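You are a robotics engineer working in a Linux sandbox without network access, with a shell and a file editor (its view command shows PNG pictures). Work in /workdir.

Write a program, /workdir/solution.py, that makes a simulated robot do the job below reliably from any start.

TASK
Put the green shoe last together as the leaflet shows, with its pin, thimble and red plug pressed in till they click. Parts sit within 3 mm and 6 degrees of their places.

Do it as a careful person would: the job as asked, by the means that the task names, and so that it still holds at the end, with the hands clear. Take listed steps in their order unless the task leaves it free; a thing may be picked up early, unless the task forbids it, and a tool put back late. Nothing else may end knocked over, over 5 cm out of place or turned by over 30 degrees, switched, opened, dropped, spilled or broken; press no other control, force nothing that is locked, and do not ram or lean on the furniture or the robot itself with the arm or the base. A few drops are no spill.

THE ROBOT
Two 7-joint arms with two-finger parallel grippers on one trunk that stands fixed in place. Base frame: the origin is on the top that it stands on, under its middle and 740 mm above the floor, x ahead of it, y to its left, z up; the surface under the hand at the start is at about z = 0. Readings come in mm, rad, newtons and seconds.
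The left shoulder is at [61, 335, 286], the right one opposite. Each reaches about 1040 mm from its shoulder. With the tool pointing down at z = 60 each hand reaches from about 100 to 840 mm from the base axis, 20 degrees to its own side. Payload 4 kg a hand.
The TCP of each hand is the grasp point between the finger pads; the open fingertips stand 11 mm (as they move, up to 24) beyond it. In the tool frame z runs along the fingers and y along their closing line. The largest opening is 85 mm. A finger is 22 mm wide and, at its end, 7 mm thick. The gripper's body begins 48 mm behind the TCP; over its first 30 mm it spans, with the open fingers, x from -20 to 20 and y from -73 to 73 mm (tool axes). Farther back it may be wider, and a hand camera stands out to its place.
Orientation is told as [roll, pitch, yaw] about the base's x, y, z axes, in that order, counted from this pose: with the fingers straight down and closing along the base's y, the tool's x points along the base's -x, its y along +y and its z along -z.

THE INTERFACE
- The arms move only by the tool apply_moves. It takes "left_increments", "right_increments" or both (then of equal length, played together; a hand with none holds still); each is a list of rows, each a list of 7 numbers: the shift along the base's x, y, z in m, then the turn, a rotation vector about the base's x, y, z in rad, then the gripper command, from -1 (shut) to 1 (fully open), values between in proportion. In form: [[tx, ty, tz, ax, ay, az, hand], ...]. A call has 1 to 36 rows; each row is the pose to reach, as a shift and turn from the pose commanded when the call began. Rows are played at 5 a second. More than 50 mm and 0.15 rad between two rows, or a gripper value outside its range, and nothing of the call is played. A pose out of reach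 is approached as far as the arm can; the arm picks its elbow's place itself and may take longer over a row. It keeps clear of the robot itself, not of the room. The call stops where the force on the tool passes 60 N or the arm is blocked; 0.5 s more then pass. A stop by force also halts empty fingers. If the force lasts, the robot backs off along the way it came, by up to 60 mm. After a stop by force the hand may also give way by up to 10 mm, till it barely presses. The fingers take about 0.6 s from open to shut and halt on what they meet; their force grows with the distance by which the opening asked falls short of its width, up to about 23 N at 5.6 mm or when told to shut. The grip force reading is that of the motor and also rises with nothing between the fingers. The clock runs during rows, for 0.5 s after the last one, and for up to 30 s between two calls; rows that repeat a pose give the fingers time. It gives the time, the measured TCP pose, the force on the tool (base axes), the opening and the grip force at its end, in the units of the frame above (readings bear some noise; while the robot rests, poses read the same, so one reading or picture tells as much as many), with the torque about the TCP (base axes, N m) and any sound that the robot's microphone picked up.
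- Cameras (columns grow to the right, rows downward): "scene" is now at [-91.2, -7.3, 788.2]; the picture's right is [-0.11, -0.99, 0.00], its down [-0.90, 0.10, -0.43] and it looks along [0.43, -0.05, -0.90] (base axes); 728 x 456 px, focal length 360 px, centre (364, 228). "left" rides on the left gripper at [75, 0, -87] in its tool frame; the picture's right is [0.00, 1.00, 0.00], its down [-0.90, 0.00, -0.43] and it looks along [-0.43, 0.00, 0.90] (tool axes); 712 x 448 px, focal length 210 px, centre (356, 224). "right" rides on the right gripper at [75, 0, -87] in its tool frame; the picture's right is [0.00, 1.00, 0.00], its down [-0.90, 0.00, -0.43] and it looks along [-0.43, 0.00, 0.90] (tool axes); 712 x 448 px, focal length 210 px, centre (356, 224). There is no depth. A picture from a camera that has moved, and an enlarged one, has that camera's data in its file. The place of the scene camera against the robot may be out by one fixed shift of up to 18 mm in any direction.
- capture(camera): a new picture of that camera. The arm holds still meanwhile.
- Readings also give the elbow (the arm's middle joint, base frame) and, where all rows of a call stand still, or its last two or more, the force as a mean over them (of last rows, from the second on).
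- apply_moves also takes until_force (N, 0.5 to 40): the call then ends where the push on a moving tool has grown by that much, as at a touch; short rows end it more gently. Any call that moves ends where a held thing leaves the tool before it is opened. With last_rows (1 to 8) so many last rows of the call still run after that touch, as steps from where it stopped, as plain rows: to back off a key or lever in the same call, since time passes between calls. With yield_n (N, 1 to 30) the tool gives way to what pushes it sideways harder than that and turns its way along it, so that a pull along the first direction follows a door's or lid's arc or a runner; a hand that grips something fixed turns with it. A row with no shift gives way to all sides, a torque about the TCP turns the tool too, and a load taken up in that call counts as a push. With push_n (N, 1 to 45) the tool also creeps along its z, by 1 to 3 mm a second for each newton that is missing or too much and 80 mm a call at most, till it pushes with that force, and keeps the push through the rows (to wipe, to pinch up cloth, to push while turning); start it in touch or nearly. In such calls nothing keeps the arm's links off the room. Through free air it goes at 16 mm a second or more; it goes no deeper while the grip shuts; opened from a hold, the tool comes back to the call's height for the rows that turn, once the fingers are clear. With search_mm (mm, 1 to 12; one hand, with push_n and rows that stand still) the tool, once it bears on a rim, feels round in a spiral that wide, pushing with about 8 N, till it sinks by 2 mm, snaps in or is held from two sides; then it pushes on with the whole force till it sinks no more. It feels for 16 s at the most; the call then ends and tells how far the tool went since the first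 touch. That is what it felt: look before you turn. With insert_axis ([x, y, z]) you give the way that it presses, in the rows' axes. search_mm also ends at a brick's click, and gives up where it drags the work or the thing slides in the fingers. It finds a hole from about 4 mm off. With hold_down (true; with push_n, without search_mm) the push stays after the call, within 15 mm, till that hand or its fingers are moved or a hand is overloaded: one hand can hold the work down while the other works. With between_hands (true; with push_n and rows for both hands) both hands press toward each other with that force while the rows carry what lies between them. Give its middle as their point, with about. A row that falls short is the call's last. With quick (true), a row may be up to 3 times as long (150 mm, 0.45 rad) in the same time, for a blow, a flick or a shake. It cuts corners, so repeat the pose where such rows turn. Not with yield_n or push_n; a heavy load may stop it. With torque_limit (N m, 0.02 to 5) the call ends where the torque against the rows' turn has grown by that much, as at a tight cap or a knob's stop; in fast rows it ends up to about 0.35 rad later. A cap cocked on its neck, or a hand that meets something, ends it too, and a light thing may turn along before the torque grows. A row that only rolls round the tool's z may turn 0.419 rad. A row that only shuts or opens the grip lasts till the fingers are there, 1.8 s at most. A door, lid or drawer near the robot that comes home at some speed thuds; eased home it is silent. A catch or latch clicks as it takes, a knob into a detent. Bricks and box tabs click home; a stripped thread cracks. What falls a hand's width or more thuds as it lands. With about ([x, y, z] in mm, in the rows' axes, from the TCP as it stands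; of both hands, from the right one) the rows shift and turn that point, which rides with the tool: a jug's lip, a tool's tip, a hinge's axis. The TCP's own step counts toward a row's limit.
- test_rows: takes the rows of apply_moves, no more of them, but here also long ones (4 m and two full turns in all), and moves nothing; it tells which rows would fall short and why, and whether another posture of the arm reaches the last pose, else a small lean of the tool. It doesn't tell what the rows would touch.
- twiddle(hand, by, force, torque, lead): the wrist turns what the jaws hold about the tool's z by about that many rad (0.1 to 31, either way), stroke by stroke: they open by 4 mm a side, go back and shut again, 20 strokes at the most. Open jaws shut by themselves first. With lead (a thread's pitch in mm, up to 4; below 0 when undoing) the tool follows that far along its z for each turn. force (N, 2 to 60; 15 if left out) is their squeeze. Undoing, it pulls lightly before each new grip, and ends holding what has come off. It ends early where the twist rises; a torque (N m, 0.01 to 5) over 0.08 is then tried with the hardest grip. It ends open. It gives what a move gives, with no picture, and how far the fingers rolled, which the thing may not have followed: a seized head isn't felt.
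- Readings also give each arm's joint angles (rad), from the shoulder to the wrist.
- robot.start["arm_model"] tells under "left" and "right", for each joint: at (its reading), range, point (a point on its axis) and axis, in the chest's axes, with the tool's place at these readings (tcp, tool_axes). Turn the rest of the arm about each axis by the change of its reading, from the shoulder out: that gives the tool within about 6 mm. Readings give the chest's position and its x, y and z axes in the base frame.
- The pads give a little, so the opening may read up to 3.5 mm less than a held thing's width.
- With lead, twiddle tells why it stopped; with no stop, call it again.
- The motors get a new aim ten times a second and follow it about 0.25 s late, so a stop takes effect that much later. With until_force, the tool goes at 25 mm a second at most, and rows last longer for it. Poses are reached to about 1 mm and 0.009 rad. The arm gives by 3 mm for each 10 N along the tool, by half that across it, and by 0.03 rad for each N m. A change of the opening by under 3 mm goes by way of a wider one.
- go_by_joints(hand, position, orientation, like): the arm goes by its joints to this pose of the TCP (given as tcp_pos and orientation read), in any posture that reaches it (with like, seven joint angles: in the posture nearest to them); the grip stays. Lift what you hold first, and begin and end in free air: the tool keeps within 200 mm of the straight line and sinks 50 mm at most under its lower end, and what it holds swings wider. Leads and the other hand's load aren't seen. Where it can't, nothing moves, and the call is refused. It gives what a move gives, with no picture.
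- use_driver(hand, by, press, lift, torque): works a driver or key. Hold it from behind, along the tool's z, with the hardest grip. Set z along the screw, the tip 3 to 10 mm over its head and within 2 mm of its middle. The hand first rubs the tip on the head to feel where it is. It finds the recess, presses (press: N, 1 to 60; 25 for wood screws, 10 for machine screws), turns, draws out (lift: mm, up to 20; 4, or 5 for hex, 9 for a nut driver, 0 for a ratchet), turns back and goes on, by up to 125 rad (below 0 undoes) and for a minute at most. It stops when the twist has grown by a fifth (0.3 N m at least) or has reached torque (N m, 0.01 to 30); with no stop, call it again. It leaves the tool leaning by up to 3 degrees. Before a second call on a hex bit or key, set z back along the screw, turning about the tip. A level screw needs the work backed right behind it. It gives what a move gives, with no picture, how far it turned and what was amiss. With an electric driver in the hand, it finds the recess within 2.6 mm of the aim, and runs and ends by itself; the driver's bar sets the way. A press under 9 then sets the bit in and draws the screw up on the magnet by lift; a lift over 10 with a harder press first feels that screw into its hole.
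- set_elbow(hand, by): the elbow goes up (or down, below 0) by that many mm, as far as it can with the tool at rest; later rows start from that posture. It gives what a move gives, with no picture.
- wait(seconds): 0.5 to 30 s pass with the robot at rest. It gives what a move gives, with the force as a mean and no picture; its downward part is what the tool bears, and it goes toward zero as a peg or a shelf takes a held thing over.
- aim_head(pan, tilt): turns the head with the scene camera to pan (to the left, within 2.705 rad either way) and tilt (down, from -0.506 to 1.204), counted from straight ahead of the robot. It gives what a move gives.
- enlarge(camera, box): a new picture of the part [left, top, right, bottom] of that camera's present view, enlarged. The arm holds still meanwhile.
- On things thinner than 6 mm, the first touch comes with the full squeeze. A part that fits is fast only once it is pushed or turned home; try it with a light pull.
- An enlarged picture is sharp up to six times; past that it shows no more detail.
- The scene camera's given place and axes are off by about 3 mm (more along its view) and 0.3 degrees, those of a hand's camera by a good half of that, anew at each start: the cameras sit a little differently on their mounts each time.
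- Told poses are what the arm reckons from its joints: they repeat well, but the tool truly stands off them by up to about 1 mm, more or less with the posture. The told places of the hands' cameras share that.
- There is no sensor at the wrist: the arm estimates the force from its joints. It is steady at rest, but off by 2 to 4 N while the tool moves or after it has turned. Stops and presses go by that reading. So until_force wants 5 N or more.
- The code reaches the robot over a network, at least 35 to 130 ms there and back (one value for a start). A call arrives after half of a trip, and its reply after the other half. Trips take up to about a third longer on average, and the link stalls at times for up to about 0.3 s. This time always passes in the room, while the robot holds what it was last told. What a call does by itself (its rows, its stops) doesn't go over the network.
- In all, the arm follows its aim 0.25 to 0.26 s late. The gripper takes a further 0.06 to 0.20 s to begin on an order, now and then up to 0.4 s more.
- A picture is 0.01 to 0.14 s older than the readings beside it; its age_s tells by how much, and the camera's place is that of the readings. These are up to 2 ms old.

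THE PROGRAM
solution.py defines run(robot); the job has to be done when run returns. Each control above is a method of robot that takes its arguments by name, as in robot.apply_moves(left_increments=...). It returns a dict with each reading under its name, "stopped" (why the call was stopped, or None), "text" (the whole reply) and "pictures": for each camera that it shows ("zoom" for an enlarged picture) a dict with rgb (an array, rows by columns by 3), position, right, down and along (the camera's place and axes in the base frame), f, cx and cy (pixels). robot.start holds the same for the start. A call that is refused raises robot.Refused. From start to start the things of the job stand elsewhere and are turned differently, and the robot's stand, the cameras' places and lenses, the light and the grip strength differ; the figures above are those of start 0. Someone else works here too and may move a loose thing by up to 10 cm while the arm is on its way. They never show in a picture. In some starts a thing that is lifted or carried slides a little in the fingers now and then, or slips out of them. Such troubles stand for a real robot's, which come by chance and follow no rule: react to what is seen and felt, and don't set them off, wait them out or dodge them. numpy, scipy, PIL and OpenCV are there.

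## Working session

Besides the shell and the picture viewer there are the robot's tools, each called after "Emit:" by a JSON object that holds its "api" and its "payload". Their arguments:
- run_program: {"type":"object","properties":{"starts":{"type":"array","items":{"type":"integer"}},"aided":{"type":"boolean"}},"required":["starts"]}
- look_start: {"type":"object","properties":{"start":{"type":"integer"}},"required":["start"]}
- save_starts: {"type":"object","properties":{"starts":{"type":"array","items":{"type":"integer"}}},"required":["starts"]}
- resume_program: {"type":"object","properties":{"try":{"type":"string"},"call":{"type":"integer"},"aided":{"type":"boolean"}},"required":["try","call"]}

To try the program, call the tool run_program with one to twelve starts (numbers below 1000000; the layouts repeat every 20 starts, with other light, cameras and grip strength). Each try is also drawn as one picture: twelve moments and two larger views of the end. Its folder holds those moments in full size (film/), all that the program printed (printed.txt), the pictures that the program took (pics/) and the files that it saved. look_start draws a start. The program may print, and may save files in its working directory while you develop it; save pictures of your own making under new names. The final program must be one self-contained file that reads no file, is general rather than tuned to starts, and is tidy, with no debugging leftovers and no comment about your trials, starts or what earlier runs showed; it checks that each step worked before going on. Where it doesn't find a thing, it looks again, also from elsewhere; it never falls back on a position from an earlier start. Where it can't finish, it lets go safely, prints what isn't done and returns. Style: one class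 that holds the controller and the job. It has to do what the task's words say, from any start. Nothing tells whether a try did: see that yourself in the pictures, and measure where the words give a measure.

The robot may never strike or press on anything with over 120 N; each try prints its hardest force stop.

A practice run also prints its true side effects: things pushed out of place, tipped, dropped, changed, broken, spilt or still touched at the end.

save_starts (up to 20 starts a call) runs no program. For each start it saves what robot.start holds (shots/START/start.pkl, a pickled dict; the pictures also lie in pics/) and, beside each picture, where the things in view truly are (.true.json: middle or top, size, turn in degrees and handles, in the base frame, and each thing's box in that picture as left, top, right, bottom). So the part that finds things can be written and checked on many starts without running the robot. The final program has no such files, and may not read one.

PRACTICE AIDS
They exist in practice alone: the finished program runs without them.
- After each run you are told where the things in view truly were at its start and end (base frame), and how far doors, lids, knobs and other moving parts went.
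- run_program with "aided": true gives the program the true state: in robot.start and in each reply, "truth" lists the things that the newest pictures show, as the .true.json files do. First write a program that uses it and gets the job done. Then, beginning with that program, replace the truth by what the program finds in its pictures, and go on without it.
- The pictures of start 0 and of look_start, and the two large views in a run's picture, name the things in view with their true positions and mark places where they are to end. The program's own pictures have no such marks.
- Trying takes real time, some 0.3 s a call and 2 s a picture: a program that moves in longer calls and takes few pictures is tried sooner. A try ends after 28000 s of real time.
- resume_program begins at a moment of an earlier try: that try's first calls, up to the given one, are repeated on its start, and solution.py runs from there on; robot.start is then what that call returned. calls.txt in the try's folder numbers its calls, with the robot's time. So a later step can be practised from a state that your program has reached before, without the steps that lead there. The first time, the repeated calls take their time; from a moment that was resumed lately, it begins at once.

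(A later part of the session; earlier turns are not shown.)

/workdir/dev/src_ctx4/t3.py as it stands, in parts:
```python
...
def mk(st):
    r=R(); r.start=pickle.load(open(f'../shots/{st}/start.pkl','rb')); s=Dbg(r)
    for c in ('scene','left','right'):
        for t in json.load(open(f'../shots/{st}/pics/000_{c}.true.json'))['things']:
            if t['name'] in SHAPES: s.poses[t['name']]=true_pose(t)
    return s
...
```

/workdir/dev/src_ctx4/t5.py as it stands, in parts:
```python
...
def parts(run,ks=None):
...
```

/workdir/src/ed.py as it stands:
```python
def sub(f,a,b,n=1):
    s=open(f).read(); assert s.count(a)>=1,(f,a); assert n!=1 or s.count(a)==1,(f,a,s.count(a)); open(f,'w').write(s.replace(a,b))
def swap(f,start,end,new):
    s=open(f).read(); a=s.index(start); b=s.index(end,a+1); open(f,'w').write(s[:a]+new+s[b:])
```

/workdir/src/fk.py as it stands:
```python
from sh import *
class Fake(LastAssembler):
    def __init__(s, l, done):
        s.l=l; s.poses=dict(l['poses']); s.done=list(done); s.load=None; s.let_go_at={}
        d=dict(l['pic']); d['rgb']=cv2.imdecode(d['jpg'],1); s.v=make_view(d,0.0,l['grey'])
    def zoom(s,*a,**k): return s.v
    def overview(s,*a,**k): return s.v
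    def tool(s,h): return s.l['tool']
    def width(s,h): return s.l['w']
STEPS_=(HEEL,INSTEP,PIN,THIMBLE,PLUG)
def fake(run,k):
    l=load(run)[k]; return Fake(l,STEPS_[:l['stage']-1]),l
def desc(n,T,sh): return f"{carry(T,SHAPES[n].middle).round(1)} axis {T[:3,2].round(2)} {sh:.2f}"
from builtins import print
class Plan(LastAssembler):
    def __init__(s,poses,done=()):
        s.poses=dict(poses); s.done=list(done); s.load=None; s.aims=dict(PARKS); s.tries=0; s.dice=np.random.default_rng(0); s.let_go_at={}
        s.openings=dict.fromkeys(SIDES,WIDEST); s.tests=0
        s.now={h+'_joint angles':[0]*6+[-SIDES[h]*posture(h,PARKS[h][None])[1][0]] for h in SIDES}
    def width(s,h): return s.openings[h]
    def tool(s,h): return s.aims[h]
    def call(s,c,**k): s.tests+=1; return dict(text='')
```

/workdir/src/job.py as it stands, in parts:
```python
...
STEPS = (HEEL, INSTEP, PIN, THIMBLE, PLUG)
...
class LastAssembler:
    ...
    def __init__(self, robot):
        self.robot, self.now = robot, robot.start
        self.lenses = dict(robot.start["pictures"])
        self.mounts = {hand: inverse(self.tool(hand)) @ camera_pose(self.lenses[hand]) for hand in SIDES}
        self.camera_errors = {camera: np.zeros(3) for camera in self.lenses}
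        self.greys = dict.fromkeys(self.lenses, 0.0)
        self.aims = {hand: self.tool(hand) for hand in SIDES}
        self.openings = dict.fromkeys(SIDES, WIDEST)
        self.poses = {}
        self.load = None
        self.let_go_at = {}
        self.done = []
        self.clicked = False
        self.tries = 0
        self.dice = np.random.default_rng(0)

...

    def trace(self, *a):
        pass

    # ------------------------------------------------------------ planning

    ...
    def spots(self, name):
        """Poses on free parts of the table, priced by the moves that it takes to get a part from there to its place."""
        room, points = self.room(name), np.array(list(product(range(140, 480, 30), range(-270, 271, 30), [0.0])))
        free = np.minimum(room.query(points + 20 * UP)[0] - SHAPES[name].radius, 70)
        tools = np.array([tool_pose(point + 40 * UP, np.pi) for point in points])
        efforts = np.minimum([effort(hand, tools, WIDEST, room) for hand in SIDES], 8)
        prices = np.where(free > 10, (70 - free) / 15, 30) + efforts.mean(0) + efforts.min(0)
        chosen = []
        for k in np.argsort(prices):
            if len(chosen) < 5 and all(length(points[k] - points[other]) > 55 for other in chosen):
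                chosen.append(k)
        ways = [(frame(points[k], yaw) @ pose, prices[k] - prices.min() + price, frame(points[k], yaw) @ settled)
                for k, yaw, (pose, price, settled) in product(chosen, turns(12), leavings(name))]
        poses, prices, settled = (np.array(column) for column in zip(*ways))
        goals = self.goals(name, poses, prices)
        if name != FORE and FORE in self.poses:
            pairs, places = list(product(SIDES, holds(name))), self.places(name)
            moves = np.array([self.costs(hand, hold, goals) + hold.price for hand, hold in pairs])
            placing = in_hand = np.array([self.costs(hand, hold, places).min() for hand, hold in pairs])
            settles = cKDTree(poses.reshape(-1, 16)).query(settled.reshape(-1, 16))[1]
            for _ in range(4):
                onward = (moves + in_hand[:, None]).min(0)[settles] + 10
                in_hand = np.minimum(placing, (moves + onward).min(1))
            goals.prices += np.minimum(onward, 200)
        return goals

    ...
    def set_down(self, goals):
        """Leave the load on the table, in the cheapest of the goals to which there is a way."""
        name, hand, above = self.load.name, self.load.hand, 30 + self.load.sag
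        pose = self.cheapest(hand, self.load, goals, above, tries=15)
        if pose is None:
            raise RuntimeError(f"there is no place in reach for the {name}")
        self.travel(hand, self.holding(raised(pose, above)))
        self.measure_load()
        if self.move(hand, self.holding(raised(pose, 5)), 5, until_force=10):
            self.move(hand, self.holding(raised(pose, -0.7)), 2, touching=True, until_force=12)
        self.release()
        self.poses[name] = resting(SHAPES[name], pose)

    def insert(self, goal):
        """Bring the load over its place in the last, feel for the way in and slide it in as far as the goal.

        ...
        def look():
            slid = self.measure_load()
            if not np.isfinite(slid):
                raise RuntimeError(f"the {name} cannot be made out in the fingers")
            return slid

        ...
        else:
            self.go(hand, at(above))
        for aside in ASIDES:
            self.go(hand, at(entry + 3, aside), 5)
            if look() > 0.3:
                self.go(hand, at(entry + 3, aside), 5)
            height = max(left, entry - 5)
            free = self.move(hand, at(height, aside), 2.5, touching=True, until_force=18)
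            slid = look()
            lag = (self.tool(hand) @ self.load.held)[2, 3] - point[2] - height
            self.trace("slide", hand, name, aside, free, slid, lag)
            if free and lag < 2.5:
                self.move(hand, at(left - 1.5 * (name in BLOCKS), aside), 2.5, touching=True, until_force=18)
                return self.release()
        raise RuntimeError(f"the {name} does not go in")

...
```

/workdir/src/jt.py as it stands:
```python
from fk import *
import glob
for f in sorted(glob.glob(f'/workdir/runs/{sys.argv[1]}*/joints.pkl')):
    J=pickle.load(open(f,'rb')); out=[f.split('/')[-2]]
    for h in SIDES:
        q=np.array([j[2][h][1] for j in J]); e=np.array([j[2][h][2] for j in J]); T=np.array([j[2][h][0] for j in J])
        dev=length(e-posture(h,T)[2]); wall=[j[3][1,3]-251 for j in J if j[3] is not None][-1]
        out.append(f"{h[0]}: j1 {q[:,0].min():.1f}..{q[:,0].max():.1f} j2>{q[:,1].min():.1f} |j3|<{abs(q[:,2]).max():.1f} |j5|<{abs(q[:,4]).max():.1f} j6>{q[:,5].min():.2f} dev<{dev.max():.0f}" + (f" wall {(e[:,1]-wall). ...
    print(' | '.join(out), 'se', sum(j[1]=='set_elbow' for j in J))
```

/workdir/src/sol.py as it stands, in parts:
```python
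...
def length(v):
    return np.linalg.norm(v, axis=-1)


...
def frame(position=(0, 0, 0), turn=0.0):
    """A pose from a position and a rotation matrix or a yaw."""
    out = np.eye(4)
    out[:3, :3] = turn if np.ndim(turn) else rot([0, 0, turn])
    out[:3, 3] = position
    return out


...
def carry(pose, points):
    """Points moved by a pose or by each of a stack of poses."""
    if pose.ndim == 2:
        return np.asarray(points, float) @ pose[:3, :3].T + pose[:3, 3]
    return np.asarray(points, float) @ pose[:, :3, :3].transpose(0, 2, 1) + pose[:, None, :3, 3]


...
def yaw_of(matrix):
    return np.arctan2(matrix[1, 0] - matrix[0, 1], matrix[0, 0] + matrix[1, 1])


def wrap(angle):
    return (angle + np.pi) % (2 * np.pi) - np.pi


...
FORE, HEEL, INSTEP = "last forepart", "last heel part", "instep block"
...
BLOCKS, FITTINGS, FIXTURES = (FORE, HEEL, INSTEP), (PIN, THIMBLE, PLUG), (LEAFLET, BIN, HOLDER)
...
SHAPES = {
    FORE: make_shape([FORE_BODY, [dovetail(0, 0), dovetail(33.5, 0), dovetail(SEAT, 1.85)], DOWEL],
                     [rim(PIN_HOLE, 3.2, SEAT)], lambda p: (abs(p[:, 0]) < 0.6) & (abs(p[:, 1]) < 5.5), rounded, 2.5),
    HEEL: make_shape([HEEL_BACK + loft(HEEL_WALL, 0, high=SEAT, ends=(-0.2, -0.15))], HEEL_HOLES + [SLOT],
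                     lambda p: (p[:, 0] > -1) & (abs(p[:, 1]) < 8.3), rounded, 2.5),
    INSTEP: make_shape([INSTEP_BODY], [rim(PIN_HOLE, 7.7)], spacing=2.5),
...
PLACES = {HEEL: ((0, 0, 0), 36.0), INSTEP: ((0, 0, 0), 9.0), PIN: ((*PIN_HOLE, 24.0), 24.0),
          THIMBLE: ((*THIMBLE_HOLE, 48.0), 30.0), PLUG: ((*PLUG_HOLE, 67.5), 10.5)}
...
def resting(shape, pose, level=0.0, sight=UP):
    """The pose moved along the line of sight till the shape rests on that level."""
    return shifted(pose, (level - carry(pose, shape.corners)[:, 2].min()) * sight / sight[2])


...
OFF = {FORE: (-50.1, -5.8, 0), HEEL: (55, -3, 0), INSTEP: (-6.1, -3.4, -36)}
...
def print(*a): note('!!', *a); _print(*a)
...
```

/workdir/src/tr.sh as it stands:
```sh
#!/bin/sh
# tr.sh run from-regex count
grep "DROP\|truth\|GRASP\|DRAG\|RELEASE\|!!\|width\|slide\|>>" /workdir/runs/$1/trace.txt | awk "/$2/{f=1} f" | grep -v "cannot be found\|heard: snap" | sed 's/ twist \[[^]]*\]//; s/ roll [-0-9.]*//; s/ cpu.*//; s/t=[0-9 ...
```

Emit:
{"api": "resume_program", "payload": {"try": "023_start82", "call": 606, "aided": true}}

```text
start 82: the program ran to its end; ended at 737 s after 13 calls; force stops 0; side effects: none; picture: runs/026_start82/film.png
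truly, at the start (base frame, mm): last forepart middle [177.0, -189.0, 23.0], turned 143.0 degrees; last heel part middle [180.0, -3.0, 39.0], turned 61.0 degrees; instep block middle [403.0, 193.0, 21.0], turned 112.0 degrees; lock pin middle [337.0, -200.0, 17.0], turned 35.0 degrees; steel thimble middle [310.0, -160.0, 16.0], turned 50.0 degrees; size plug middle [424.0, -311.0, 7.0], turned -179.0 degrees; leaflet middle [562.0, -129.0, 133.0], turned -87.0 degrees; parts bin middle [551.0, -575.0, 63.0], turned -94.0 degrees; fittings holder middle [326.0, -370.0, 8.0], turned -90.0 degrees
truly, at the end (base frame, mm): last forepart middle [340.0, -46.0, 23.0], turned -61.0 degrees; last heel part middle [286.0, 44.0, 39.0], turned -61.0 degrees; instep block middle [315.0, -10.0, 57.0], turned -61.0 degrees; lock pin middle [320.0, -24.0, 41.0], turned -133.0 degrees; steel thimble middle [310.0, -160.0, 16.0], turned 50.0 degrees; size plug middle [424.0, -311.0, 7.0], turned -179.0 degrees; fittings holder middle [326.0, -370.0, 8.0], turned -90.0 degrees; parts bin middle [551.0, -575.0, 63.0], turned -94.0 degrees; leaflet middle [563.0, -129.0, 133.0], turned -87.0 degrees
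1 apply_moves [ 336. -220.  243.] [ 1.7  0.5  1.8  2.1  2.6 -1.3 -2.5]
2 set_elbow [ 336. -219.  243.] [ 1.7  0.2  1.6  2.1  2.9 -1.1 -2.9]
3 apply_moves [ 329. -400.  330.] [ 1.4  0.4  2.1  1.9  2.8 -1.5 -2.4]
4 set_elbow [ 330. -400.  330.] [ 1.6  0.2  2.2  1.9  2.9 -1.4 -2.5]
5 apply_moves [ 340. -169.  365.] [ 2.   0.5  2.4  2.   2.4 -1.5 -2.2]
6 set_elbow [ 340. -170.  365.] [ 2.6  0.3  2.7  2.   2.6 -1.3 -2.5]
7 apply_moves [350.  60. 401.] [ 2.6  0.4  2.2  2.   2.1 -0.7 -2.2]
8 set_elbow [350.  60. 401.] [ 2.8  0.3  2.2  2.   2.3 -0.6 -2.3]
9 go_by_joints [350.  60. 400.] [ 1.7 -0.2  0.6  2.   0.3  0.4 -0.3]
10 apply_moves [ 340. -170.  365.] [ 1.5 -0.4  0.7  2.   0.2  1.1 -0.3]
11 set_elbow [ 340. -170.  365.] [ 1.1 -0.3  0.6  2.   0.   1.1 -0.1]
12 apply_moves [ 330. -400.  331.] [ 0.9 -0.2  1.   1.9  0.2  1.4  0.1]
13 set_elbow [ 330. -400.  331.] [ 0.8 -0.2  0.9  1.9  0.1  1.4  0.1]
[]
```

```bash
cd /workdir/src; python3 - <<'E'
from ed import *
sub('job.py','''            slid = look()
            lag =''','''            look()
            lag =''')
sub('job.py','aside, free, slid, lag)','aside, free, lag)')
E
cat > mk.sh <<'E'
#!/bin/sh
# mk.sh [final]
cd /workdir/src
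if [ "$1" = final ]; then
  cat geo.py parts.py arm.py job.py | python3 -c "
import re,sys
t=sys.stdin.read()
t=t.replace('    def trace(self, *a):\n        pass\n\n','')
sys.stdout.write(re.sub(r'(?m)^ *self\.trace\(.*\n','',t))" > ../solution.py
else cat geo.py parts.py arm.py job.py dbg.py > ../solution.py; fi
cat geo.py parts.py arm.py job.py dbg.py > /workdir/src/sol.py
E
./mk.sh; timeout 550 python3 plan1.py "range(6,20)" | cut -c1-170
```

```text
6 OK fore r w76 t-15 down | heel r w59 t15 IN | bloc l w48 t15 IN | pin r w13 t-15 IN | thim r w18 t0 IN | plug r w14 t0 IN (6s 33t)
7 FAIL fore l w76 t30 down | heel r w59 t0 IN | bloc l w48 t15 IN | pin l w13 t-15 IN | thim r w18 t0 IN | !! the size plug cannot be found. | !! the size plug cannot be 
8 OK heel r w59 t0 IN | bloc l w48 t-45 down | bloc l w48 t-0 IN | pin r w13 t0 IN | thim r w18 t-15 IN | plug r w14 t-30 IN (28s 35t)
9 OK heel l w59 t15 IN | bloc l w48 t-30 IN | pin l w13 t0 IN | thim r w18 t-30 IN | plug r w14 t-30 IN (6s 30t)
10 OK heel l w59 t0 IN | bloc l w48 t15 IN | pin r w13 t15 IN | thim r w18 t-15 IN | plug l w14 t0 IN (3s 30t)
11 OK fore l w76 t0 down | heel l w59 t15 IN | bloc l w48 t0 IN | pin r w13 t-15 IN | thim r w18 t0 IN | plug r w14 t0 IN (4s 33t)
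12 OK fore r w76 t0 down | heel l w59 t0 IN | bloc r w48 t0 IN | pin r w13 t0 IN | thim r w18 t0 IN | plug r w14 t-30 IN (4s 33t)
13 OK fore r w76 t-15 down | heel r w59 t15 IN | bloc l w48 t-15 IN | pin r w13 t0 IN | thim r w18 t0 IN | plug r w14 t-30 IN (5s 33t)
14 OK fore l w76 t-15 down | heel r w59 t0 IN | bloc l w48 t30 IN | pin l w13 t0 IN | thim r w18 t-15 IN | plug l w14 t0 IN (5s 33t)
15 OK heel l w59 t0 IN | bloc l w48 t-30 IN | pin r w13 t0 IN | thim r w18 t0 IN | plug r w14 t-15 IN (3s 30t)
16 OK heel l w59 t0 IN | bloc l w48 t0 IN | pin r w13 t0 IN | thim r w18 t-15 IN | plug r w14 t0 IN (2s 30t)
17 OK heel r w59 t0 IN | bloc l w48 t-30 IN | pin r w13 t0 IN | thim r w18 t-15 IN | plug r w14 t0 IN (4s 30t)
18 OK fore l w76 t0 down | heel r w59 t0 IN | bloc l w48 t0 IN | pin r w13 t0 IN | thim r w18 t-15 IN | plug r w14 t-15 IN (4s 33t)
19 OK fore l w76 t0 down | heel r w59 t0 IN | bloc l w48 t-15 down | bloc r w48 t0 IN | pin l w13 t0 IN | thim r w18 t15 IN | plug r w14 t0 IN (31s 38t)
```

Emit:
{"api": "run_program", "payload": {"starts": [100,101,102,103,104,105,106,107,108,109]}}

```text
start 100: the program ran to its end; ended at 497 s after 415 calls; force stops 0; side effects: none; picture: runs/027_start100/film.png
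truly, at the start (base frame, mm): last forepart middle [231.0, -86.0, 23.0], turned 23.0 degrees; last heel part middle [269.0, 128.0, 39.0], turned 78.0 degrees; instep block middle [90.0, 152.0, 21.0], turned 9.0 degrees; lock pin middle [211.0, 10.0, 17.0], turned 41.0 degrees; steel thimble middle [347.0, -135.0, 16.0], turned -42.0 degrees; size plug middle [334.0, -262.0, 23.0], turned -79.0 degrees; leaflet middle [490.0, 94.0, 133.0], turned -89.0 degrees; parts bin middle [501.0, -425.0, 63.0], turned -94.0 degrees; fittings holder middle [326.0, -260.0, 8.0], turned -54.0 degrees
truly, at the end (base frame, mm): last forepart middle [191.0, -121.0, 23.0], turned -150.0 degrees; last heel part middle [281.0, -66.0, 39.0], turned -151.0 degrees; instep block middle [227.0, -95.0, 57.0], turned -150.0 degrees; lock pin middle [213.0, -101.0, 41.0], turned -5.0 degrees; steel thimble middle [304.0, -56.0, 64.0], turned -89.0 degrees; size plug middle [279.0, -71.0, 74.0], turned -58.0 degrees; parts bin middle [501.0, -425.0, 63.0], turned -94.0 degrees; fittings holder middle [326.0, -260.0, 8.0], turned -54.0 degrees; leaflet middle [490.0, 94.0, 133.0], turned -89.0 degrees
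Trying again: the instep block is not between the fingers.
The shoe last is put together.
DONE 5 t 497.2 calls 415 cpu 68

start 101: the program ran to its end; ended at 411 s after 368 calls; force stops 0; side effects: none; picture: runs/027_start101/film.png
truly, at the start (base frame, mm): last forepart middle [265.0, -20.0, 23.0], turned 54.0 degrees; last heel part middle [446.0, 115.0, 39.0], turned 89.0 degrees; instep block middle [308.0, 247.0, 21.0], turned -56.0 degrees; lock pin middle [429.0, -39.0, 17.0], turned 148.0 degrees; steel thimble middle [263.0, -303.0, 16.0], turned 26.0 degrees; size plug middle [419.0, -348.0, 7.0], turned -76.0 degrees; fittings holder middle [376.0, -220.0, 8.0], turned -90.0 degrees; leaflet middle [603.0, 5.0, 133.0], turned -90.0 degrees; parts bin middle [601.0, -425.0, 63.0], turned -94.0 degrees
truly, at the end (base frame, mm): last forepart middle [265.0, -20.0, 23.0], turned 54.0 degrees; last heel part middle [206.0, -107.0, 39.0], turned 54.0 degrees; instep block middle [242.0, -57.0, 57.0], turned 55.0 degrees; lock pin middle [253.0, -47.0, 41.0], turned 157.0 degrees; steel thimble middle [190.0, -125.0, 64.0], turned 84.0 degrees; size plug middle [206.0, -101.0, 74.0], turned -157.0 degrees; fittings holder middle [376.0, -220.0, 8.0], turned -90.0 degrees; parts bin middle [601.0, -425.0, 63.0], turned -94.0 degrees
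Trying again: the last heel part is not between the fingers.
Trying again: the instep block is not where it was seen.
Trying again: the steel thimble is not between the fingers.
The shoe last is put together.
DONE 5 t 410.6 calls 368 cpu 59

start 102: the program ran to its end; ended at 586 s after 562 calls; force stops 0; side effects: none; picture: runs/027_start102/film.png
truly, at the start (base frame, mm): last forepart middle [177.0, -189.0, 23.0], turned 143.0 degrees; last heel part middle [180.0, -3.0, 39.0], turned 61.0 degrees; instep block middle [403.0, 193.0, 21.0], turned 112.0 degrees; lock pin middle [337.0, -200.0, 17.0], turned 35.0 degrees; steel thimble middle [310.0, -160.0, 16.0], turned 50.0 degrees; size plug middle [424.0, -311.0, 7.0], turned -179.0 degrees; fittings holder middle [326.0, -370.0, 8.0], turned -90.0 degrees; leaflet middle [562.0, -129.0, 133.0], turned -87.0 degrees; parts bin middle [551.0, -575.0, 63.0], turned -94.0 degrees
truly, at the end (base frame, mm): last forepart middle [400.0, 33.0, 23.0], turned 70.0 degrees; last heel part middle [368.0, -68.0, 39.0], turned 70.0 degrees; instep block middle [389.0, -10.0, 57.0], turned 70.0 degrees; lock pin middle [396.0, 3.0, 41.0], turned -72.0 degrees; steel thimble middle [356.0, -90.0, 64.0], turned 46.0 degrees; size plug middle [365.0, -62.0, 74.0], turned -154.0 degrees; fittings holder middle [326.0, -370.0, 8.0], turned -90.0 degrees; parts bin middle [551.0, -575.0, 63.0], turned -94.0 degrees; leaflet middle [562.0, -129.0, 133.0], turned -87.0 degrees
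Trying again: the last heel part cannot be made out in the fingers.
Trying again: the last heel part is not between the fingers.
Trying again: the last forepart is not where it was seen.
Trying again: the instep block is not between the fingers.
Trying again: the lock pin is not between the fingers.
Trying again: the lock pin is not between the fingers.
Trying again: the size plug is not between the fingers.
Trying again: the size plug is not between the fingers.
The shoe last is put together.
DONE 5 t 586.3 calls 562 cpu 104

start 103: the program ran to its end; ended at 428 s after 378 calls; force stops 0; side effects: none; picture: runs/027_start103/film.png
truly, at the start (base frame, mm): last forepart middle [233.0, -223.0, 23.0], turned -93.0 degrees; last heel part middle [263.0, 22.0, 39.0], turned -17.0 degrees; instep block middle [218.0, 252.0, 21.0], turned 157.0 degrees; lock pin middle [486.0, -267.0, 17.0], turned -1.0 degrees; steel thimble middle [379.0, -48.0, 16.0], turned -129.0 degrees; size plug middle [177.0, -372.0, 7.0], turned -166.0 degrees; leaflet middle [551.0, 2.0, 133.0], turned -90.0 degrees; parts bin middle [551.0, -575.0, 63.0], turned -94.0 degrees; fittings holder middle [326.0, -370.0, 8.0], turned -90.0 degrees
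truly, at the end (base frame, mm): last forepart middle [261.0, -130.0, 23.0], turned -59.0 degrees; last heel part middle [204.0, -41.0, 39.0], turned -60.0 degrees; instep block middle [236.0, -94.0, 57.0], turned -59.0 degrees; lock pin middle [241.0, -108.0, 41.0], turned 30.0 degrees; steel thimble middle [194.0, -18.0, 64.0], turned -98.0 degrees; size plug middle [210.0, -42.0, 74.0], turned -91.0 degrees; fittings holder middle [326.0, -370.0, 8.0], turned -90.0 degrees; parts bin middle [551.0, -575.0, 63.0], turned -94.0 degrees
Trying again: the last forepart was not gripped well.
The shoe last is put together.
DONE 5 t 427.9 calls 378 cpu 81

start 104: the program ran to its end; ended at 370 s after 325 calls; force stops 0; side effects: none; picture: runs/027_start104/film.png
truly, at the start (base frame, mm): last forepart middle [210.0, -59.0, 23.0], turned -175.0 degrees; last heel part middle [71.0, 118.0, 39.0], turned 82.0 degrees; instep block middle [188.0, 139.0, 21.0], turned -57.0 degrees; lock pin middle [254.0, -164.0, 17.0], turned -35.0 degrees; steel thimble middle [5.0, -91.0, 16.0], turned -39.0 degrees; size plug middle [88.0, -142.0, 7.0], turned 38.0 degrees; leaflet middle [412.0, -1.0, 133.0], turned -88.0 degrees; parts bin middle [401.0, -475.0, 63.0], turned -94.0 degrees; fittings holder middle [176.0, -270.0, 8.0], turned -90.0 degrees
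truly, at the end (base frame, mm): last forepart middle [229.0, -71.0, 23.0], turned -60.0 degrees; last heel part middle [174.0, 18.0, 39.0], turned -60.0 degrees; instep block middle [204.0, -35.0, 57.0], turned -60.0 degrees; lock pin middle [209.0, -49.0, 41.0], turned 11.0 degrees; steel thimble middle [164.0, 41.0, 64.0], turned -29.0 degrees; size plug middle [179.0, 17.0, 74.0], turned 70.0 degrees; parts bin middle [401.0, -475.0, 63.0], turned -94.0 degrees; fittings holder middle [176.0, -270.0, 8.0], turned -90.0 degrees
The shoe last is put together.
DONE 5 t 369.8 calls 325 cpu 58

start 105: the program ran to its end; ended at 509 s after 426 calls; force stops 0; side effects: none; picture: runs/027_start105/film.png
truly, at the start (base frame, mm): last forepart middle [249.0, -122.0, 23.0], turned 115.0 degrees; last heel part middle [188.0, 64.0, 39.0], turned -31.0 degrees; instep block middle [356.0, 228.0, 21.0], turned 78.0 degrees; lock pin middle [138.0, -395.0, 17.0], turned 98.0 degrees; steel thimble middle [178.0, -267.0, 16.0], turned 48.0 degrees; size plug middle [349.0, -104.0, 7.0], turned -58.0 degrees; leaflet middle [487.0, -50.0, 133.0], turned -87.0 degrees; parts bin middle [501.0, -525.0, 63.0], turned -94.0 degrees; fittings holder middle [276.0, -320.0, 8.0], turned -90.0 degrees
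truly, at the end (base frame, mm): last forepart middle [161.0, -90.0, 23.0], turned -150.0 degrees; last heel part middle [251.0, -34.0, 39.0], turned -149.0 degrees; instep block middle [198.0, -64.0, 57.0], turned -150.0 degrees; lock pin middle [183.0, -70.0, 41.0], turned 160.0 degrees; steel thimble middle [274.0, -24.0, 64.0], turned 90.0 degrees; size plug middle [249.0, -39.0, 74.0], turned -43.0 degrees; fittings holder middle [276.0, -320.0, 8.0], turned -90.0 degrees; parts bin middle [501.0, -525.0, 63.0], turned -94.0 degrees
Trying again: the instep block is not where it was seen.
The shoe last is put together.
DONE 5 t 509.2 calls 426 cpu 89

start 106: the program ran to its end; ended at 383 s after 342 calls; force stops 0; side effects: none; picture: runs/027_start106/film.png
truly, at the start (base frame, mm): last forepart middle [325.0, -201.0, 23.0], turned -6.0 degrees; last heel part middle [207.0, 87.0, 39.0], turned -177.0 degrees; instep block middle [234.0, 203.0, 21.0], turned 84.0 degrees; lock pin middle [125.0, -182.0, 17.0], turned -46.0 degrees; steel thimble middle [236.0, 8.0, 16.0], turned -7.0 degrees; size plug middle [293.0, -14.0, 7.0], turned -135.0 degrees; fittings holder middle [276.0, -320.0, 8.0], turned -90.0 degrees; leaflet middle [523.0, -80.0, 133.0], turned -90.0 degrees; parts bin middle [501.0, -525.0, 63.0], turned -94.0 degrees
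truly, at the end (base frame, mm): last forepart middle [306.0, -139.0, 23.0], turned -30.0 degrees; last heel part middle [213.0, -89.0, 39.0], turned -30.0 degrees; instep block middle [266.0, -120.0, 57.0], turned -30.0 degrees; lock pin middle [278.0, -130.0, 41.0], turned 30.0 degrees; steel thimble middle [193.0, -74.0, 64.0], turned 53.0 degrees; size plug middle [219.0, -88.0, 74.0], turned -134.0 degrees; fittings holder middle [276.0, -320.0, 8.0], turned -90.0 degrees; parts bin middle [501.0, -525.0, 63.0], turned -94.0 degrees; leaflet middle [523.0, -80.0, 133.0], turned -90.0 degrees
Trying again: the steel thimble is not where it was seen.
The shoe last is put together.
DONE 5 t 382.8 calls 342 cpu 60

start 107: the program ran to its end; ended at 381 s after 333 calls; force stops 0; side effects: none; picture: runs/027_start107/film.png
truly, at the start (base frame, mm): last forepart middle [71.0, 178.0, 23.0], turned 82.0 degrees; last heel part middle [201.0, 23.0, 39.0], turned 94.0 degrees; instep block middle [289.0, 367.0, 21.0], turned -96.0 degrees; steel thimble middle [40.0, 66.0, 16.0], turned 14.0 degrees; leaflet middle [370.0, 66.0, 133.0], turned -92.0 degrees; fittings holder middle [176.0, -170.0, 8.0], turned -90.0 degrees
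truly, at the end (base frame, mm): last forepart middle [193.0, 168.0, 23.0], turned 89.0 degrees; last heel part middle [196.0, 62.0, 39.0], turned 90.0 degrees; instep block middle [197.0, 123.0, 57.0], turned 89.0 degrees; lock pin middle [199.0, 139.0, 41.0], turned 174.0 degrees; steel thimble middle [193.0, 38.0, 64.0], turned 1.0 degrees; size plug middle [192.0, 67.0, 74.0], turned -88.0 degrees; parts bin middle [401.0, -375.0, 63.0], turned -94.0 degrees; fittings holder middle [176.0, -170.0, 8.0], turned -90.0 degrees; leaflet middle [370.0, 66.0, 133.0], turned -92.0 degrees
Trying again: the last heel part is not where it was seen.
The shoe last is put together.
DONE 5 t 381.4 calls 333 cpu 51

start 108: the program ran to its end; ended at 993 s after 732 calls; force stops 0; side effects: none; picture: runs/027_start108/film.png
truly, at the start (base frame, mm): last forepart middle [327.0, 9.0, 23.0], turned -49.0 degrees; last heel part middle [166.0, 35.0, 39.0], turned 105.0 degrees; instep block middle [197.0, 320.0, 21.0], turned -104.0 degrees; lock pin middle [323.0, -148.0, 17.0], turned -82.0 degrees; steel thimble middle [505.0, -316.0, 16.0], turned 11.0 degrees; size plug middle [554.0, -160.0, 7.0], turned 23.0 degrees; leaflet middle [566.0, 87.0, 133.0], turned -98.0 degrees; fittings holder middle [376.0, -220.0, 8.0], turned -90.0 degrees; parts bin middle [601.0, -425.0, 63.0], turned -94.0 degrees
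truly, at the end (base frame, mm): last forepart middle [327.0, 9.0, 23.0], turned -49.0 degrees; last heel part middle [255.0, 86.0, 39.0], turned -48.0 degrees; instep block middle [296.0, 40.0, 57.0], turned -49.0 degrees; lock pin middle [304.0, 27.0, 41.0], turned -26.0 degrees; steel thimble middle [241.0, 106.0, 64.0], turned -5.0 degrees; size plug middle [261.0, 85.0, 74.0], turned 156.0 degrees; fittings holder middle [376.0, -220.0, 8.0], turned -90.0 degrees; parts bin middle [601.0, -425.0, 63.0], turned -94.0 degrees
Trying again: the last heel part is not where it was seen.
The shoe last is put together.
DONE 5 t 993.3 calls 732 cpu 236

start 109: the program ran to its end; ended at 576 s after 430 calls; force stops 0; side effects: none; picture: runs/027_start109/film.png
truly, at the start (base frame, mm): last forepart middle [144.0, -32.0, 23.0], turned -128.0 degrees; last heel part middle [193.0, 209.0, 39.0], turned 112.0 degrees; instep block middle [7.0, 172.0, 21.0], turned -63.0 degrees; lock pin middle [281.0, -169.0, 17.0], turned -74.0 degrees; steel thimble middle [74.0, -210.0, 16.0], turned -29.0 degrees; size plug middle [321.0, -160.0, 7.0], turned -34.0 degrees; leaflet middle [370.0, 85.0, 133.0], turned -93.0 degrees; parts bin middle [401.0, -425.0, 63.0], turned -94.0 degrees; fittings holder middle [176.0, -220.0, 8.0], turned -90.0 degrees
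truly, at the end (base frame, mm): last forepart middle [193.0, 140.0, 23.0], turned 90.0 degrees; last heel part middle [197.0, 35.0, 39.0], turned 90.0 degrees; instep block middle [197.0, 97.0, 57.0], turned 90.0 degrees; lock pin middle [200.0, 111.0, 41.0], turned 136.0 degrees; steel thimble middle [194.0, 11.0, 64.0], turned -29.0 degrees; size plug middle [193.0, 40.0, 74.0], turned 116.0 degrees; parts bin middle [401.0, -425.0, 63.0], turned -94.0 degrees; fittings holder middle [176.0, -220.0, 8.0], turned -90.0 degrees; leaflet middle [370.0, 85.0, 133.0], turned -93.0 degrees
Trying again: the last heel part is not where it was seen.
The shoe last is put together.
DONE 5 t 575.9 calls 430 cpu 100
```

```bash
cd /workdir/src; python3 jt.py 027; grep -h ">>" ../runs/027_start10*/trace.txt | grep -v "heard: snap\|heard: click" | sed 's/   >> [0-9]* //' | cut -c1-110 | sed 's/ w [0-9.]* [0-9.]*$//' | sort | uniq -c | sort -rn | head -20
```

```text
027_start100 | l: j1 -0.3..1.1 j2>-0.1 |j3|<0.7 |j5|<0.6 j6>0.33 dev<119 | r: j1 -0.8..1.4 j2>-0.2 |j3|<1.2 |j5|<0.5 j6>0.43 dev<154 wall 201 se 14
027_start101 | l: j1 -0.7..1.5 j2>-0.1 |j3|<1.0 |j5|<1.2 j6>0.56 dev<108 | r: j1 -0.9..1.4 j2>-0.2 |j3|<1.4 |j5|<0.5 j6>0.39 dev<175 wall 196 se 6
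027_start102 | l: j1 -0.2..1.2 j2>-0.1 |j3|<0.6 |j5|<0.4 j6>0.45 dev<90 | r: j1 -0.1..2.4 j2>-0.8 |j3|<2.6 |j5|<0.7 j6>0.34 dev<272 wall 261 se 9
027_start103 | l: j1 -0.2..1.2 j2>-0.1 |j3|<1.0 |j5|<0.4 j6>0.43 dev<95 | r: j1 0.1..1.3 j2>-0.2 |j3|<1.3 |j5|<0.6 j6>0.43 dev<155 wall 444 se 6
027_start104 | l: j1 0.0..1.6 j2>-0.2 |j3|<1.1 |j5|<0.4 j6>0.42 dev<70 | r: j1 -0.8..1.7 j2>-0.4 |j3|<1.4 |j5|<0.6 j6>0.47 dev<182 wall 233 se 8
027_start105 | l: j1 -0.1..1.5 j2>-0.2 |j3|<1.1 |j5|<0.4 j6>0.43 dev<74 | r: j1 -0.3..1.3 j2>-0.2 |j3|<1.2 |j5|<0.5 j6>0.36 dev<144 wall 388 se 10
027_start106 | l: j1 -0.1..1.8 j2>-0.1 |j3|<1.0 |j5|<0.7 j6>0.24 dev<97 | r: j1 0.1..2.1 j2>-0.6 |j3|<1.3 |j5|<0.8 j6>0.43 dev<220 wall 262 se 8
027_start107 | l: j1 -0.5..1.9 j2>-0.3 |j3|<1.2 |j5|<0.8 j6>0.35 dev<123 | r: j1 0.3..1.5 j2>-0.1 |j3|<0.7 |j5|<0.3 j6>0.53 dev<65 wall 262 se 4
027_start108 | l: j1 -0.8..1.2 j2>-0.1 |j3|<1.2 |j5|<0.7 j6>0.44 dev<153 | r: j1 -0.5..1.6 j2>-0.3 |j3|<1.1 |j5|<1.3 j6>0.30 dev<101 wall 249 se 18
027_start109 | l: j1 -0.3..1.6 j2>-0.2 |j3|<1.0 |j5|<1.9 j6>0.14 dev<119 | r: j1 -1.0..1.7 j2>-0.2 |j3|<1.6 |j5|<1.3 j6>0.44 dev<235 wall 147 se 10
      2 apply_moves ['stopped in row 9 (right hand): the held thing left the tool; the commanded pose is now the measu
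      1 apply_moves ['stopped in row 8 (right hand): the held thing left the tool; the commanded pose is now the measu
      1 apply_moves ['stopped in row 8 (left hand): the held thing left the tool; the commanded pose is now the measur
      1 apply_moves ['stopped in row 4 (right hand): the held thing left the tool; the commanded pose is now the measu
      1 apply_moves ['stopped in row 4 (left hand): the held thing left the tool; the commanded pose is now the measur
      1 apply_moves ['heard: thud', 'stopped in row 7 (right hand): the held thing left the tool; the commanded pose i
      1 apply_moves ['heard: thud', 'stopped in row 6 (right hand): the held thing left the tool; the commanded pose i
      1 apply_moves ['heard: thud', 'stopped in row 6 (left hand): the held thing left the tool; the commanded pose is
```

```bash
cd /workdir/src; ./tr.sh 027_start108 "GRASP" 45; echo; ./tr.sh 027_start102 "GRASP" 55
```

```text
[54] GRASP heel right [166. 27. 36.] w 59 tilt -0 down [ 0. -0. -1.]
!! heel is not where it was seen.
[73] GRASP heel right [116. 104. 36.] w 59 tilt 0 down [-0. -0. -1.]
 width 57.6
 [100] slide right ['heel', (0, 0), True, 3.81]
 [105] slide right ['heel', (0, 0), True, 0.27]
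[106] RELEASE heel w 57.6 tilt -3 down [-0. -0. -1.] at [257. 86. 39.]
[123] GRASP instep left [201. 353. 24.] w 48.5 tilt -45 down [-0. 0. -1.]
 width 47.5
[146] RELEASE instep w 47.5 tilt -13 down [ 0.5 0. -0.86] at [170. -30. 37.]
[162] GRASP instep right [187. -38. 25.] w 48.5 tilt 15 down [ 0. -0. -1.]
 width 47.5
[179] RELEASE instep w 47.5 tilt 15 down [ 0. 0. -1.] at [170. -30. 20.]
[194] GRASP instep right [190. -38. 25.] w 48.5 tilt 15 down [-0. -0. -1.]
 width 47.5
[211] RELEASE instep w 47.5 tilt 14 down [ 0. 0. -1.] at [169. -30. 20.]
[227] GRASP instep right [191. -27. 25.] w 48.5 tilt 15 down [-0. -0. -1.]
 width 47.5
[245] RELEASE instep w 47.5 tilt 15 down [ 0. -0. -1.] at [169. -30. 20.]
[261] GRASP instep right [191. -27. 25.] w 48.5 tilt 15 down [-0. -0. -1.]
 width 47.5
[279] RELEASE instep w 47.5 tilt 14 down [-0. 0. -1.] at [170. -30. 21.]
[294] GRASP instep right [190. -38. 25.] w 48.5 tilt 15 down [-0. -0. -1.]
 width 47.5
[311] RELEASE instep w 47.5 tilt 15 down [ 0. -0. -1.] at [170. -30. 20.]
[327] GRASP instep right [195. -27. 24.] w 48.5 tilt 0 down [-0. -0. -1.]
 width 48
[346] RELEASE instep w 48 tilt -0 down [-0. -0. -1.] at [170. -30. 20.]
[363] GRASP instep right [191. -27. 25.] w 48.5 tilt 15 down [-0. -0. -1.]
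 width 47.5
[381] RELEASE instep w 47.5 tilt 15 down [ 0. 0. -1.] at [170. -30. 20.]
[396] GRASP instep right [187. -17. 25.] w 48.5 tilt 15 down [-0. -0. -1.]
 width 47.5
[414] RELEASE instep w 47.5 tilt 15 down [-0. -0. -1.] at [171. -30. 20.]
[429] GRASP instep right [191. -27. 25.] w 48.5 tilt 15 down [-0. -0. -1.]
 width 47.5
[447] RELEASE instep w 47.5 tilt 14 down [ 0. -0. -1.] at [170. -30. 20.]
[463] GRASP instep right [187. -17. 25.] w 48.5 tilt 15 down [-0. -0. -1.]
 width 47.5
[481] RELEASE instep w 47.5 tilt 15 down [-0. 0. -1.] at [170. -30. 21.]
[498] GRASP instep right [191. -27. 25.] w 48.5 tilt 15 down [-0. -0. -1.]
 width 47.5
[519] RELEASE instep w 47.5 tilt -15 down [ 0.5 0. -0.87] at [170. -30. 37.]
[534] GRASP instep left [165. -48. 24.] w 48.5 tilt -0 down [ 0. -0. -1.]
 width 48

[62] GRASP forepart left [ 179. -191. 20.] w 75.5 tilt 0 down [ 0. -0. -1.]
 width 74.1
[85] RELEASE forepart w 74.1 tilt 0 down [ 0. 0. -1.] at [339. 47. 23.]
[99] GRASP heel right [177. -8. 36.] w 59 tilt 0 down [-0. -0. -1.]
 width 57.8
!! heel cannot be made out in the fingers.
 >> 115 apply_moves ['stopped in row 4 (right hand): the held thing left the tool; the commanded pose is now the measured one
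!! heel is not between the fingers.
!! forepart is not where it was seen.
[140] GRASP heel right [306. -13. 36.] w 59 tilt -0 down [ 0. 0. -1.]
 width 57.8
 [162] slide right ['heel', (0, 0), True, -0.3]
[163] RELEASE heel w 57.8 tilt -0 down [-0. 0. -1.] at [367. -66. 39.]
[180] GRASP instep left [417. 171. 24.] w 48.5 tilt 0 down [-0. 0. -1.]
 width 47.9
 >> 192 apply_moves ['stopped in row 8 (left hand): the held thing left the tool; the commanded pose is now the measured one'
!! instep is not between the fingers.
[209] GRASP instep left [404. 134. 24.] w 48.5 tilt 0 down [-0. 0. -1.]
 width 47.9
 [232] slide left ['instep', (0, 0), True, -0.42]
[233] RELEASE instep w 47.9 tilt 1 down [ 0. 0.01 -1. ] at [391. -10. 57.]
[251] GRASP pin right [ 340. -202. 52.] w 13 tilt 15 down [ 0. 0. -1.]
 width 12.9
 >> 263 apply_moves ['stopped in row 8 (right hand): the held thing left the tool; the commanded pose is now the measured one
!! pin is not between the fingers.
[299] GRASP pin left [ 377. -159. 28.] w 34 tilt 1 down [ 0.99 0.01 -0.16]
 width 33.8
 >> 313 apply_moves ['heard: thud', 'stopped in row 6 (left hand): the held thing left the tool; the commanded pose is now th
!! pin is not between the fingers.
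[328] GRASP pin right [291. -29. 29.] w 13 tilt 36 down [ 0.99 -0.01 -0.16]
 width 12.9
[348] RELEASE pin w 12.9 tilt -47 down [-0. 0. -1.] at [230. 0. 16.]
[361] GRASP pin right [230. 0. 51.] w 13 tilt 0 down [-0. -0. -1.]
 width 12.9
 [383] slide right ['pin', (0, 0), True, -0.37]
[384] RELEASE pin w 12.9 tilt -0 down [ 0. 0. -1.] at [397. 6. 53.]
[414] GRASP thimble right [ 312. -160. 50.] w 18 tilt -0 down [ 0. 0. -1.]
 width 17.5
 [435] slide right ['thimble', (0, 0), True, 0.26]
[436] RELEASE thimble w 17.5 tilt -0 down [-0. -0. -1.] at [357. -90. 71.]
[462] GRASP plug right [ 426. -311. 31.] w 14 tilt 0 down [-0. 0. -1.]
 width 13.7
 >> 474 apply_moves ['heard: thud', 'stopped in row 6 (right hand): the held thing left the tool; the commanded pose is now t
!! plug is not between the fingers.
[487] GRASP plug right [ 394. -228. 31.] w 14 tilt 0 down [-0. 0. -1.]
 width 14.1
 >> 500 apply_moves ['heard: thud', 'stopped in row 7 (right hand): the held thing left the tool; the commanded pose is now t
!! plug is not between the fingers.
[518] GRASP plug right [ 369. -151. 31.] w 14 tilt 0 down [-0. 0. -1.]
 width 13.7
 [542] slide right ['plug', (0, 0), True, 0.97]
[543] RELEASE plug w 13.7 tilt -1 down [ 0. -0. -1.] at [367. -62. 81.]
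!! The shoe is put together.
!! DONE 5 t 586.3 calls 562
```

```bash
cd /workdir/src; awk '/RELEASE last heel/{f=1} f' ../runs/027_start108/trace.txt | sed -n 1,34p | cut -c1-150; cat plan1.py | head -60
```

```text
[106] RELEASE last heel part w 57.6 tilt -3.0 down [-0. -0. -1.] at [257.  86.  39.]
  [112/29] measure r last fore 0.94 moved [0.1 0.2 0. ] [-0. -0. -0.] at [328.8   9.4  22.5]
  [113/30] inspect r last heel 0.97 moved [-0.   0.1 -0.5] [-0.  -0.   0.2] at [257.4  85.9  38.5]
[123] t=131.3 GRASP instep block left [201. 353.  24.] w 48.5 tilt -45.0 roll -0.0 twist [-0.04] down [-0.  0. -1.] cpu 45
  [129/32] measure l instep bl 0.82 moved [-0.2  0.6  0. ] [ 0.   0.  -0.1] at [195.4 321.6  21. ]
  [131/33] measure l instep bl 0.82 moved [0.1 0.3 0. ] [ 0.  -0.  -0.1] at [195.5 321.8  21. ]
  [135/34] load l instep bl 1.00 moved [-1.4 -1.6  0.3] [-0.9 -0.4  0.9] at [194.4 320.2  21.3]
   width 47.5
  [144/35] load l instep bl 0.92 moved [1.  1.9 0.3] [ 3.4 -0.9 -4.5] at [171.3 -27.6  67.6]
[146] RELEASE instep block w 47.5 tilt -13.0 down [ 0.5   0.   -0.86] at [170. -30.  37.]
  [157/37] measure s instep bl 0.89 moved [ 0.2 -0.1  0. ] [-0.   0.  -0.1] at [166.5 -32.2  21. ]
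   ?? 160 l (row 14: the arm would meet the robot's body; short by 1.0 m
[162] t=204.3 GRASP instep block right [187. -38.  25.] w 48.5 tilt 15.0 roll -0.0 twist [2.44] down [ 0. -0. -1.] cpu 61
  [166/38] measure r instep bl 0.89 moved [-1.6 -1.7  0. ] [-0.   0.  -0.1] at [164.9 -33.9  21. ]
  [168/39] measure r instep bl 0.89 moved [ 0.1 -0.   0. ] [-0.  0. -0.] at [165.  -33.9  21. ]
  [172/40] load r instep bl 0.89 moved [-0.4 -0.2 -0.2] [-0.1 -0.4 -0.4] at [164.7 -34.   20.8]
   width 47.5
   ?? 174 r (row 16: joint 6, 7 at its end (1 is at the shoulder); short
  [177/41] load r instep bl 0.89 moved [ 0.1 -0.3 -0.5] [0.3 0.3 0.2] at [170.  -30.1  50.5]
[179] RELEASE instep block w 47.5 tilt 15.0 down [ 0.  0. -1.] at [170. -30.  20.]
   ?? 192 l (row 14: the arm would meet the robot's body; short by 1.0 m
[194] t=254.9 GRASP instep block right [190. -38.  25.] w 48.5 tilt 15.0 roll 0.0 twist [2.42] down [-0. -0. -1.] cpu 76
  [198/43] measure r instep bl 0.90 moved [0.1 0.2 0. ] [-0.   0.  -0.3] at [170.1 -29.8  21. ]
  [200/44] measure r instep bl 0.90 moved [0.2 0.1 0. ] [-0.  0.  0.] at [170.2 -29.8  21. ]
  [204/45] load r instep bl 0.89 moved [-0.6 -0.1 -0.2] [ 0.2 -0.5 -0.2] at [169.4 -30.3  20.8]
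   width 47.5
   ?? 206 r (row 16: joint 6, 7 at its end (1 is at the shoulder); short
  [209/46] load r instep bl 0.89 moved [ 0.1 -0.3 -0.6] [0.1 0.7 0.2] at [170.8 -30.1  49.9]
[211] RELEASE instep block w 47.5 tilt 14.0 down [ 0.  0. -1.] at [169. -30.  20.]
   ?? 225 l (row 27: the arm would meet the robot's body; short by 1.0 m
[227] t=306.3 GRASP instep block right [191. -27.  25.] w 48.5 tilt 15.0 roll 0.0 twist [2.54] down [-0. -0. -1.] cpu 91
  [232/48] measure r instep bl 0.90 moved [-1.1 -0.2  0. ] [-0.   0.   0.1] at [168.9 -30.2  21. ]
  [234/49] measure r instep bl 0.88 moved [0.3 0.1 0. ] [-0.  0.  0.] at [169.1 -30.1  21. ]
  [238/50] load r instep bl 0.88 moved [ 0.2 -0.7 -0.2] [-0.  -0.5 -0.4] at [169.4 -30.5  20.8]
from fk import *
import t3,time
class Sim(Plan):
    """Plans the job without moving."""
    def survey(s,n=()): pass
    def clear_hands(s): pass
    def make_way_for(s,h): pass
    def trace(s,*a): pass
    def pick_up(s,n,hand,hold,pose):
        T=pose@inverse(hold.held); s.out.append(f"{n.split()[-1][:4] if n!=HEEL else 'heel'} {hand[0]} w{hold.width:.0f} t{np.degrees(np.arcsin(T[2,0])):.0f}")
        del s.poses[n]; s.load=SimpleNamespace(name=n,hand=hand,width=hold.width,held=hold.held,sag=0); s.aims[hand]=raised(T,25); s.openings[hand]=hold.width; s.sync()
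    def sync(s): s.now={h+'_joint angles':[0]*6+[-SIDES[h]*posture(h,s.aims[h][None])[1][0]] for h in SIDES}
    def back(s): s.load=None; s.aims=dict(PARKS); s.openings=dict.fromkeys(SIDES,WIDEST); s.sync()
    def set_down(s,g):
        n=s.load.name; p=s.cheapest(s.load.hand,s.load,g,30,15); s.back()
        if p is None: raise KeyError('no place')
        ways=leavings(n); w=min(ways,key=lambda w: abs(w[0][2]-p[2]).sum()); s.poses[n]=p@inverse(w[0])@w[2]; s.out[-1]+=' down'
    def insert(s,g):
        n=s.load.name; s.out[-1]+=' IN'; ok=s.route(s.load.hand,s.holding(raised(g,50))); s.back()
        if not ok: raise KeyError('no route in')
        s.let_go_at[n]=g
    def seat(s,n): s.station(n); return True
    def drag(s,n,hand,T,w,shift): s.out.append(f"DRAG {n[-6:]} {hand[0]} w{w:.0f} {shift[:2].round()}"); s.poses[n]=shifted(s.poses[n],shift)
import sol
sol.print=lambda *a: cur.out.append('!!'+a[0][13:])
def go(poses,done=(),steps=None):
    global cur
    s=cur=Sim(poses,done); s.out=[]; t=time.time()
    try: s.assemble()
    except KeyError as e: s.out.append('KEY '+str(e))
    return s, ('OK ' if len(s.done)==5 else 'FAIL ')+' | '.join(s.out)[:330]+f' ({time.time()-t:.0f}s {s.tests}t)'
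if __name__=='__main__':
    if sys.argv[1]=='log':
        l=load(sys.argv[2])[int(sys.argv[3])]; print(go(l['poses'],STEPS[:l['stage']-1] if 'stage' in l else l['done'])[1])
    else:
        for st in eval(sys.argv[1]): print(st,go(t3.mk(st).poses)[1],flush=True)
```

```bash
cd /workdir/src; python3 - <<'E'
from ed import *
sub('job.py','''        self.let_go_at = {}
''','''        self.let_go_at = {}
        self.stopovers = []
''')
sub('job.py','''        chosen = []
        for k in np.argsort(prices):''','''        prices += 5 * sum(length(points - used)< 50 for other, used in self.stopovers if other == name)
        chosen = []
        for k in np.argsort(prices):'''.replace('used)< 50','used) < 50'))
sub('job.py','''        self.poses[name] = resting(SHAPES[name], pose)

''','''        self.poses[name] = resting(SHAPES[name], pose)
        self.stopovers.append((name, carry(pose, SHAPES[name].middle) * (1, 1, 0)))

''')
sub('fk.py',"s.let_go_at={}\n        s.openings","s.let_go_at={}; s.stopovers=[]\n        s.openings")
sub('plan1.py',"s.out[-1]+=' down'","s.out[-1]+=f' down{carry(p,SHAPES[n].middle)[:2].round()}'; s.stopovers.append((n,carry(p,SHAPES[n].middle)*(1,1,0)))")
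E
./mk.sh; python3 plan1.py "[3,8,19]" | cut -c1-260; cat > chk.py <<'E'
# chk.py: reads the "truly, at the end" lines from stdin and measures each part against its place
import re,sys,numpy as np
from sol import *
from builtins import print
for line in sys.stdin:
    if 'at the end' not in line: continue
    d={m[0].strip():(np.array(eval(m[1])),float(m[2])) for m in re.findall(r'(?:: |; )([a-z ]+) middle (\[[^\]]*\]), turned (-?[0-9.]+)',line)}
    P={n:frame([*d[n][0][:2],d[n][0][2]-SHAPES[n].middle[2]+(36 if n==INSTEP else 0)],np.radians(d[n][1]))@frame(OFF.get(n,(0,0,0))) for n in (FORE,*STEPS)}
    print(' '.join(f"{n.split()[-1] if n!=HEEL else 'heel'} {length(carry(P[FORE],PLACES[n][0])-P[n][:3,3]):.1f}" + (f"/{np.degrees(wrap(yaw_of(P[n])-yaw_of(P[FORE]))):.0f}deg" if n in BLOCKS else '') for n in STEPS))
E
ls ../runs/027_start100; grep -l "at the end" ../runs/027_start100/*.txt
```

```text
3 OK fore r w76 t-30 down[ 261. -130.] | heel l w59 t0 IN | bloc l w48 t-15 down[320.  90.] | bloc l w48 t0 IN | pin r w13 t0 IN | thim r w18 t0 IN | plug r w14 t-30 IN (24s 38t)
8 OK heel r w59 t0 IN | bloc l w48 t-45 down[170. -30.] | bloc l w48 t-0 IN | pin r w13 t0 IN | thim r w18 t-15 IN | plug r w14 t-30 IN (29s 35t)
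19 OK fore l w76 t0 down[ 291. -100.] | heel r w59 t0 IN | bloc l w48 t-15 down[320. 120.] | bloc r w48 t0 IN | pin l w13 t0 IN | thim r w18 t15 IN | plug r w14 t0 IN (30s 38t)
calls.txt
film
film.png
joints.pkl
log.pkl
pics
printed.txt
solution.py
trace.txt
```

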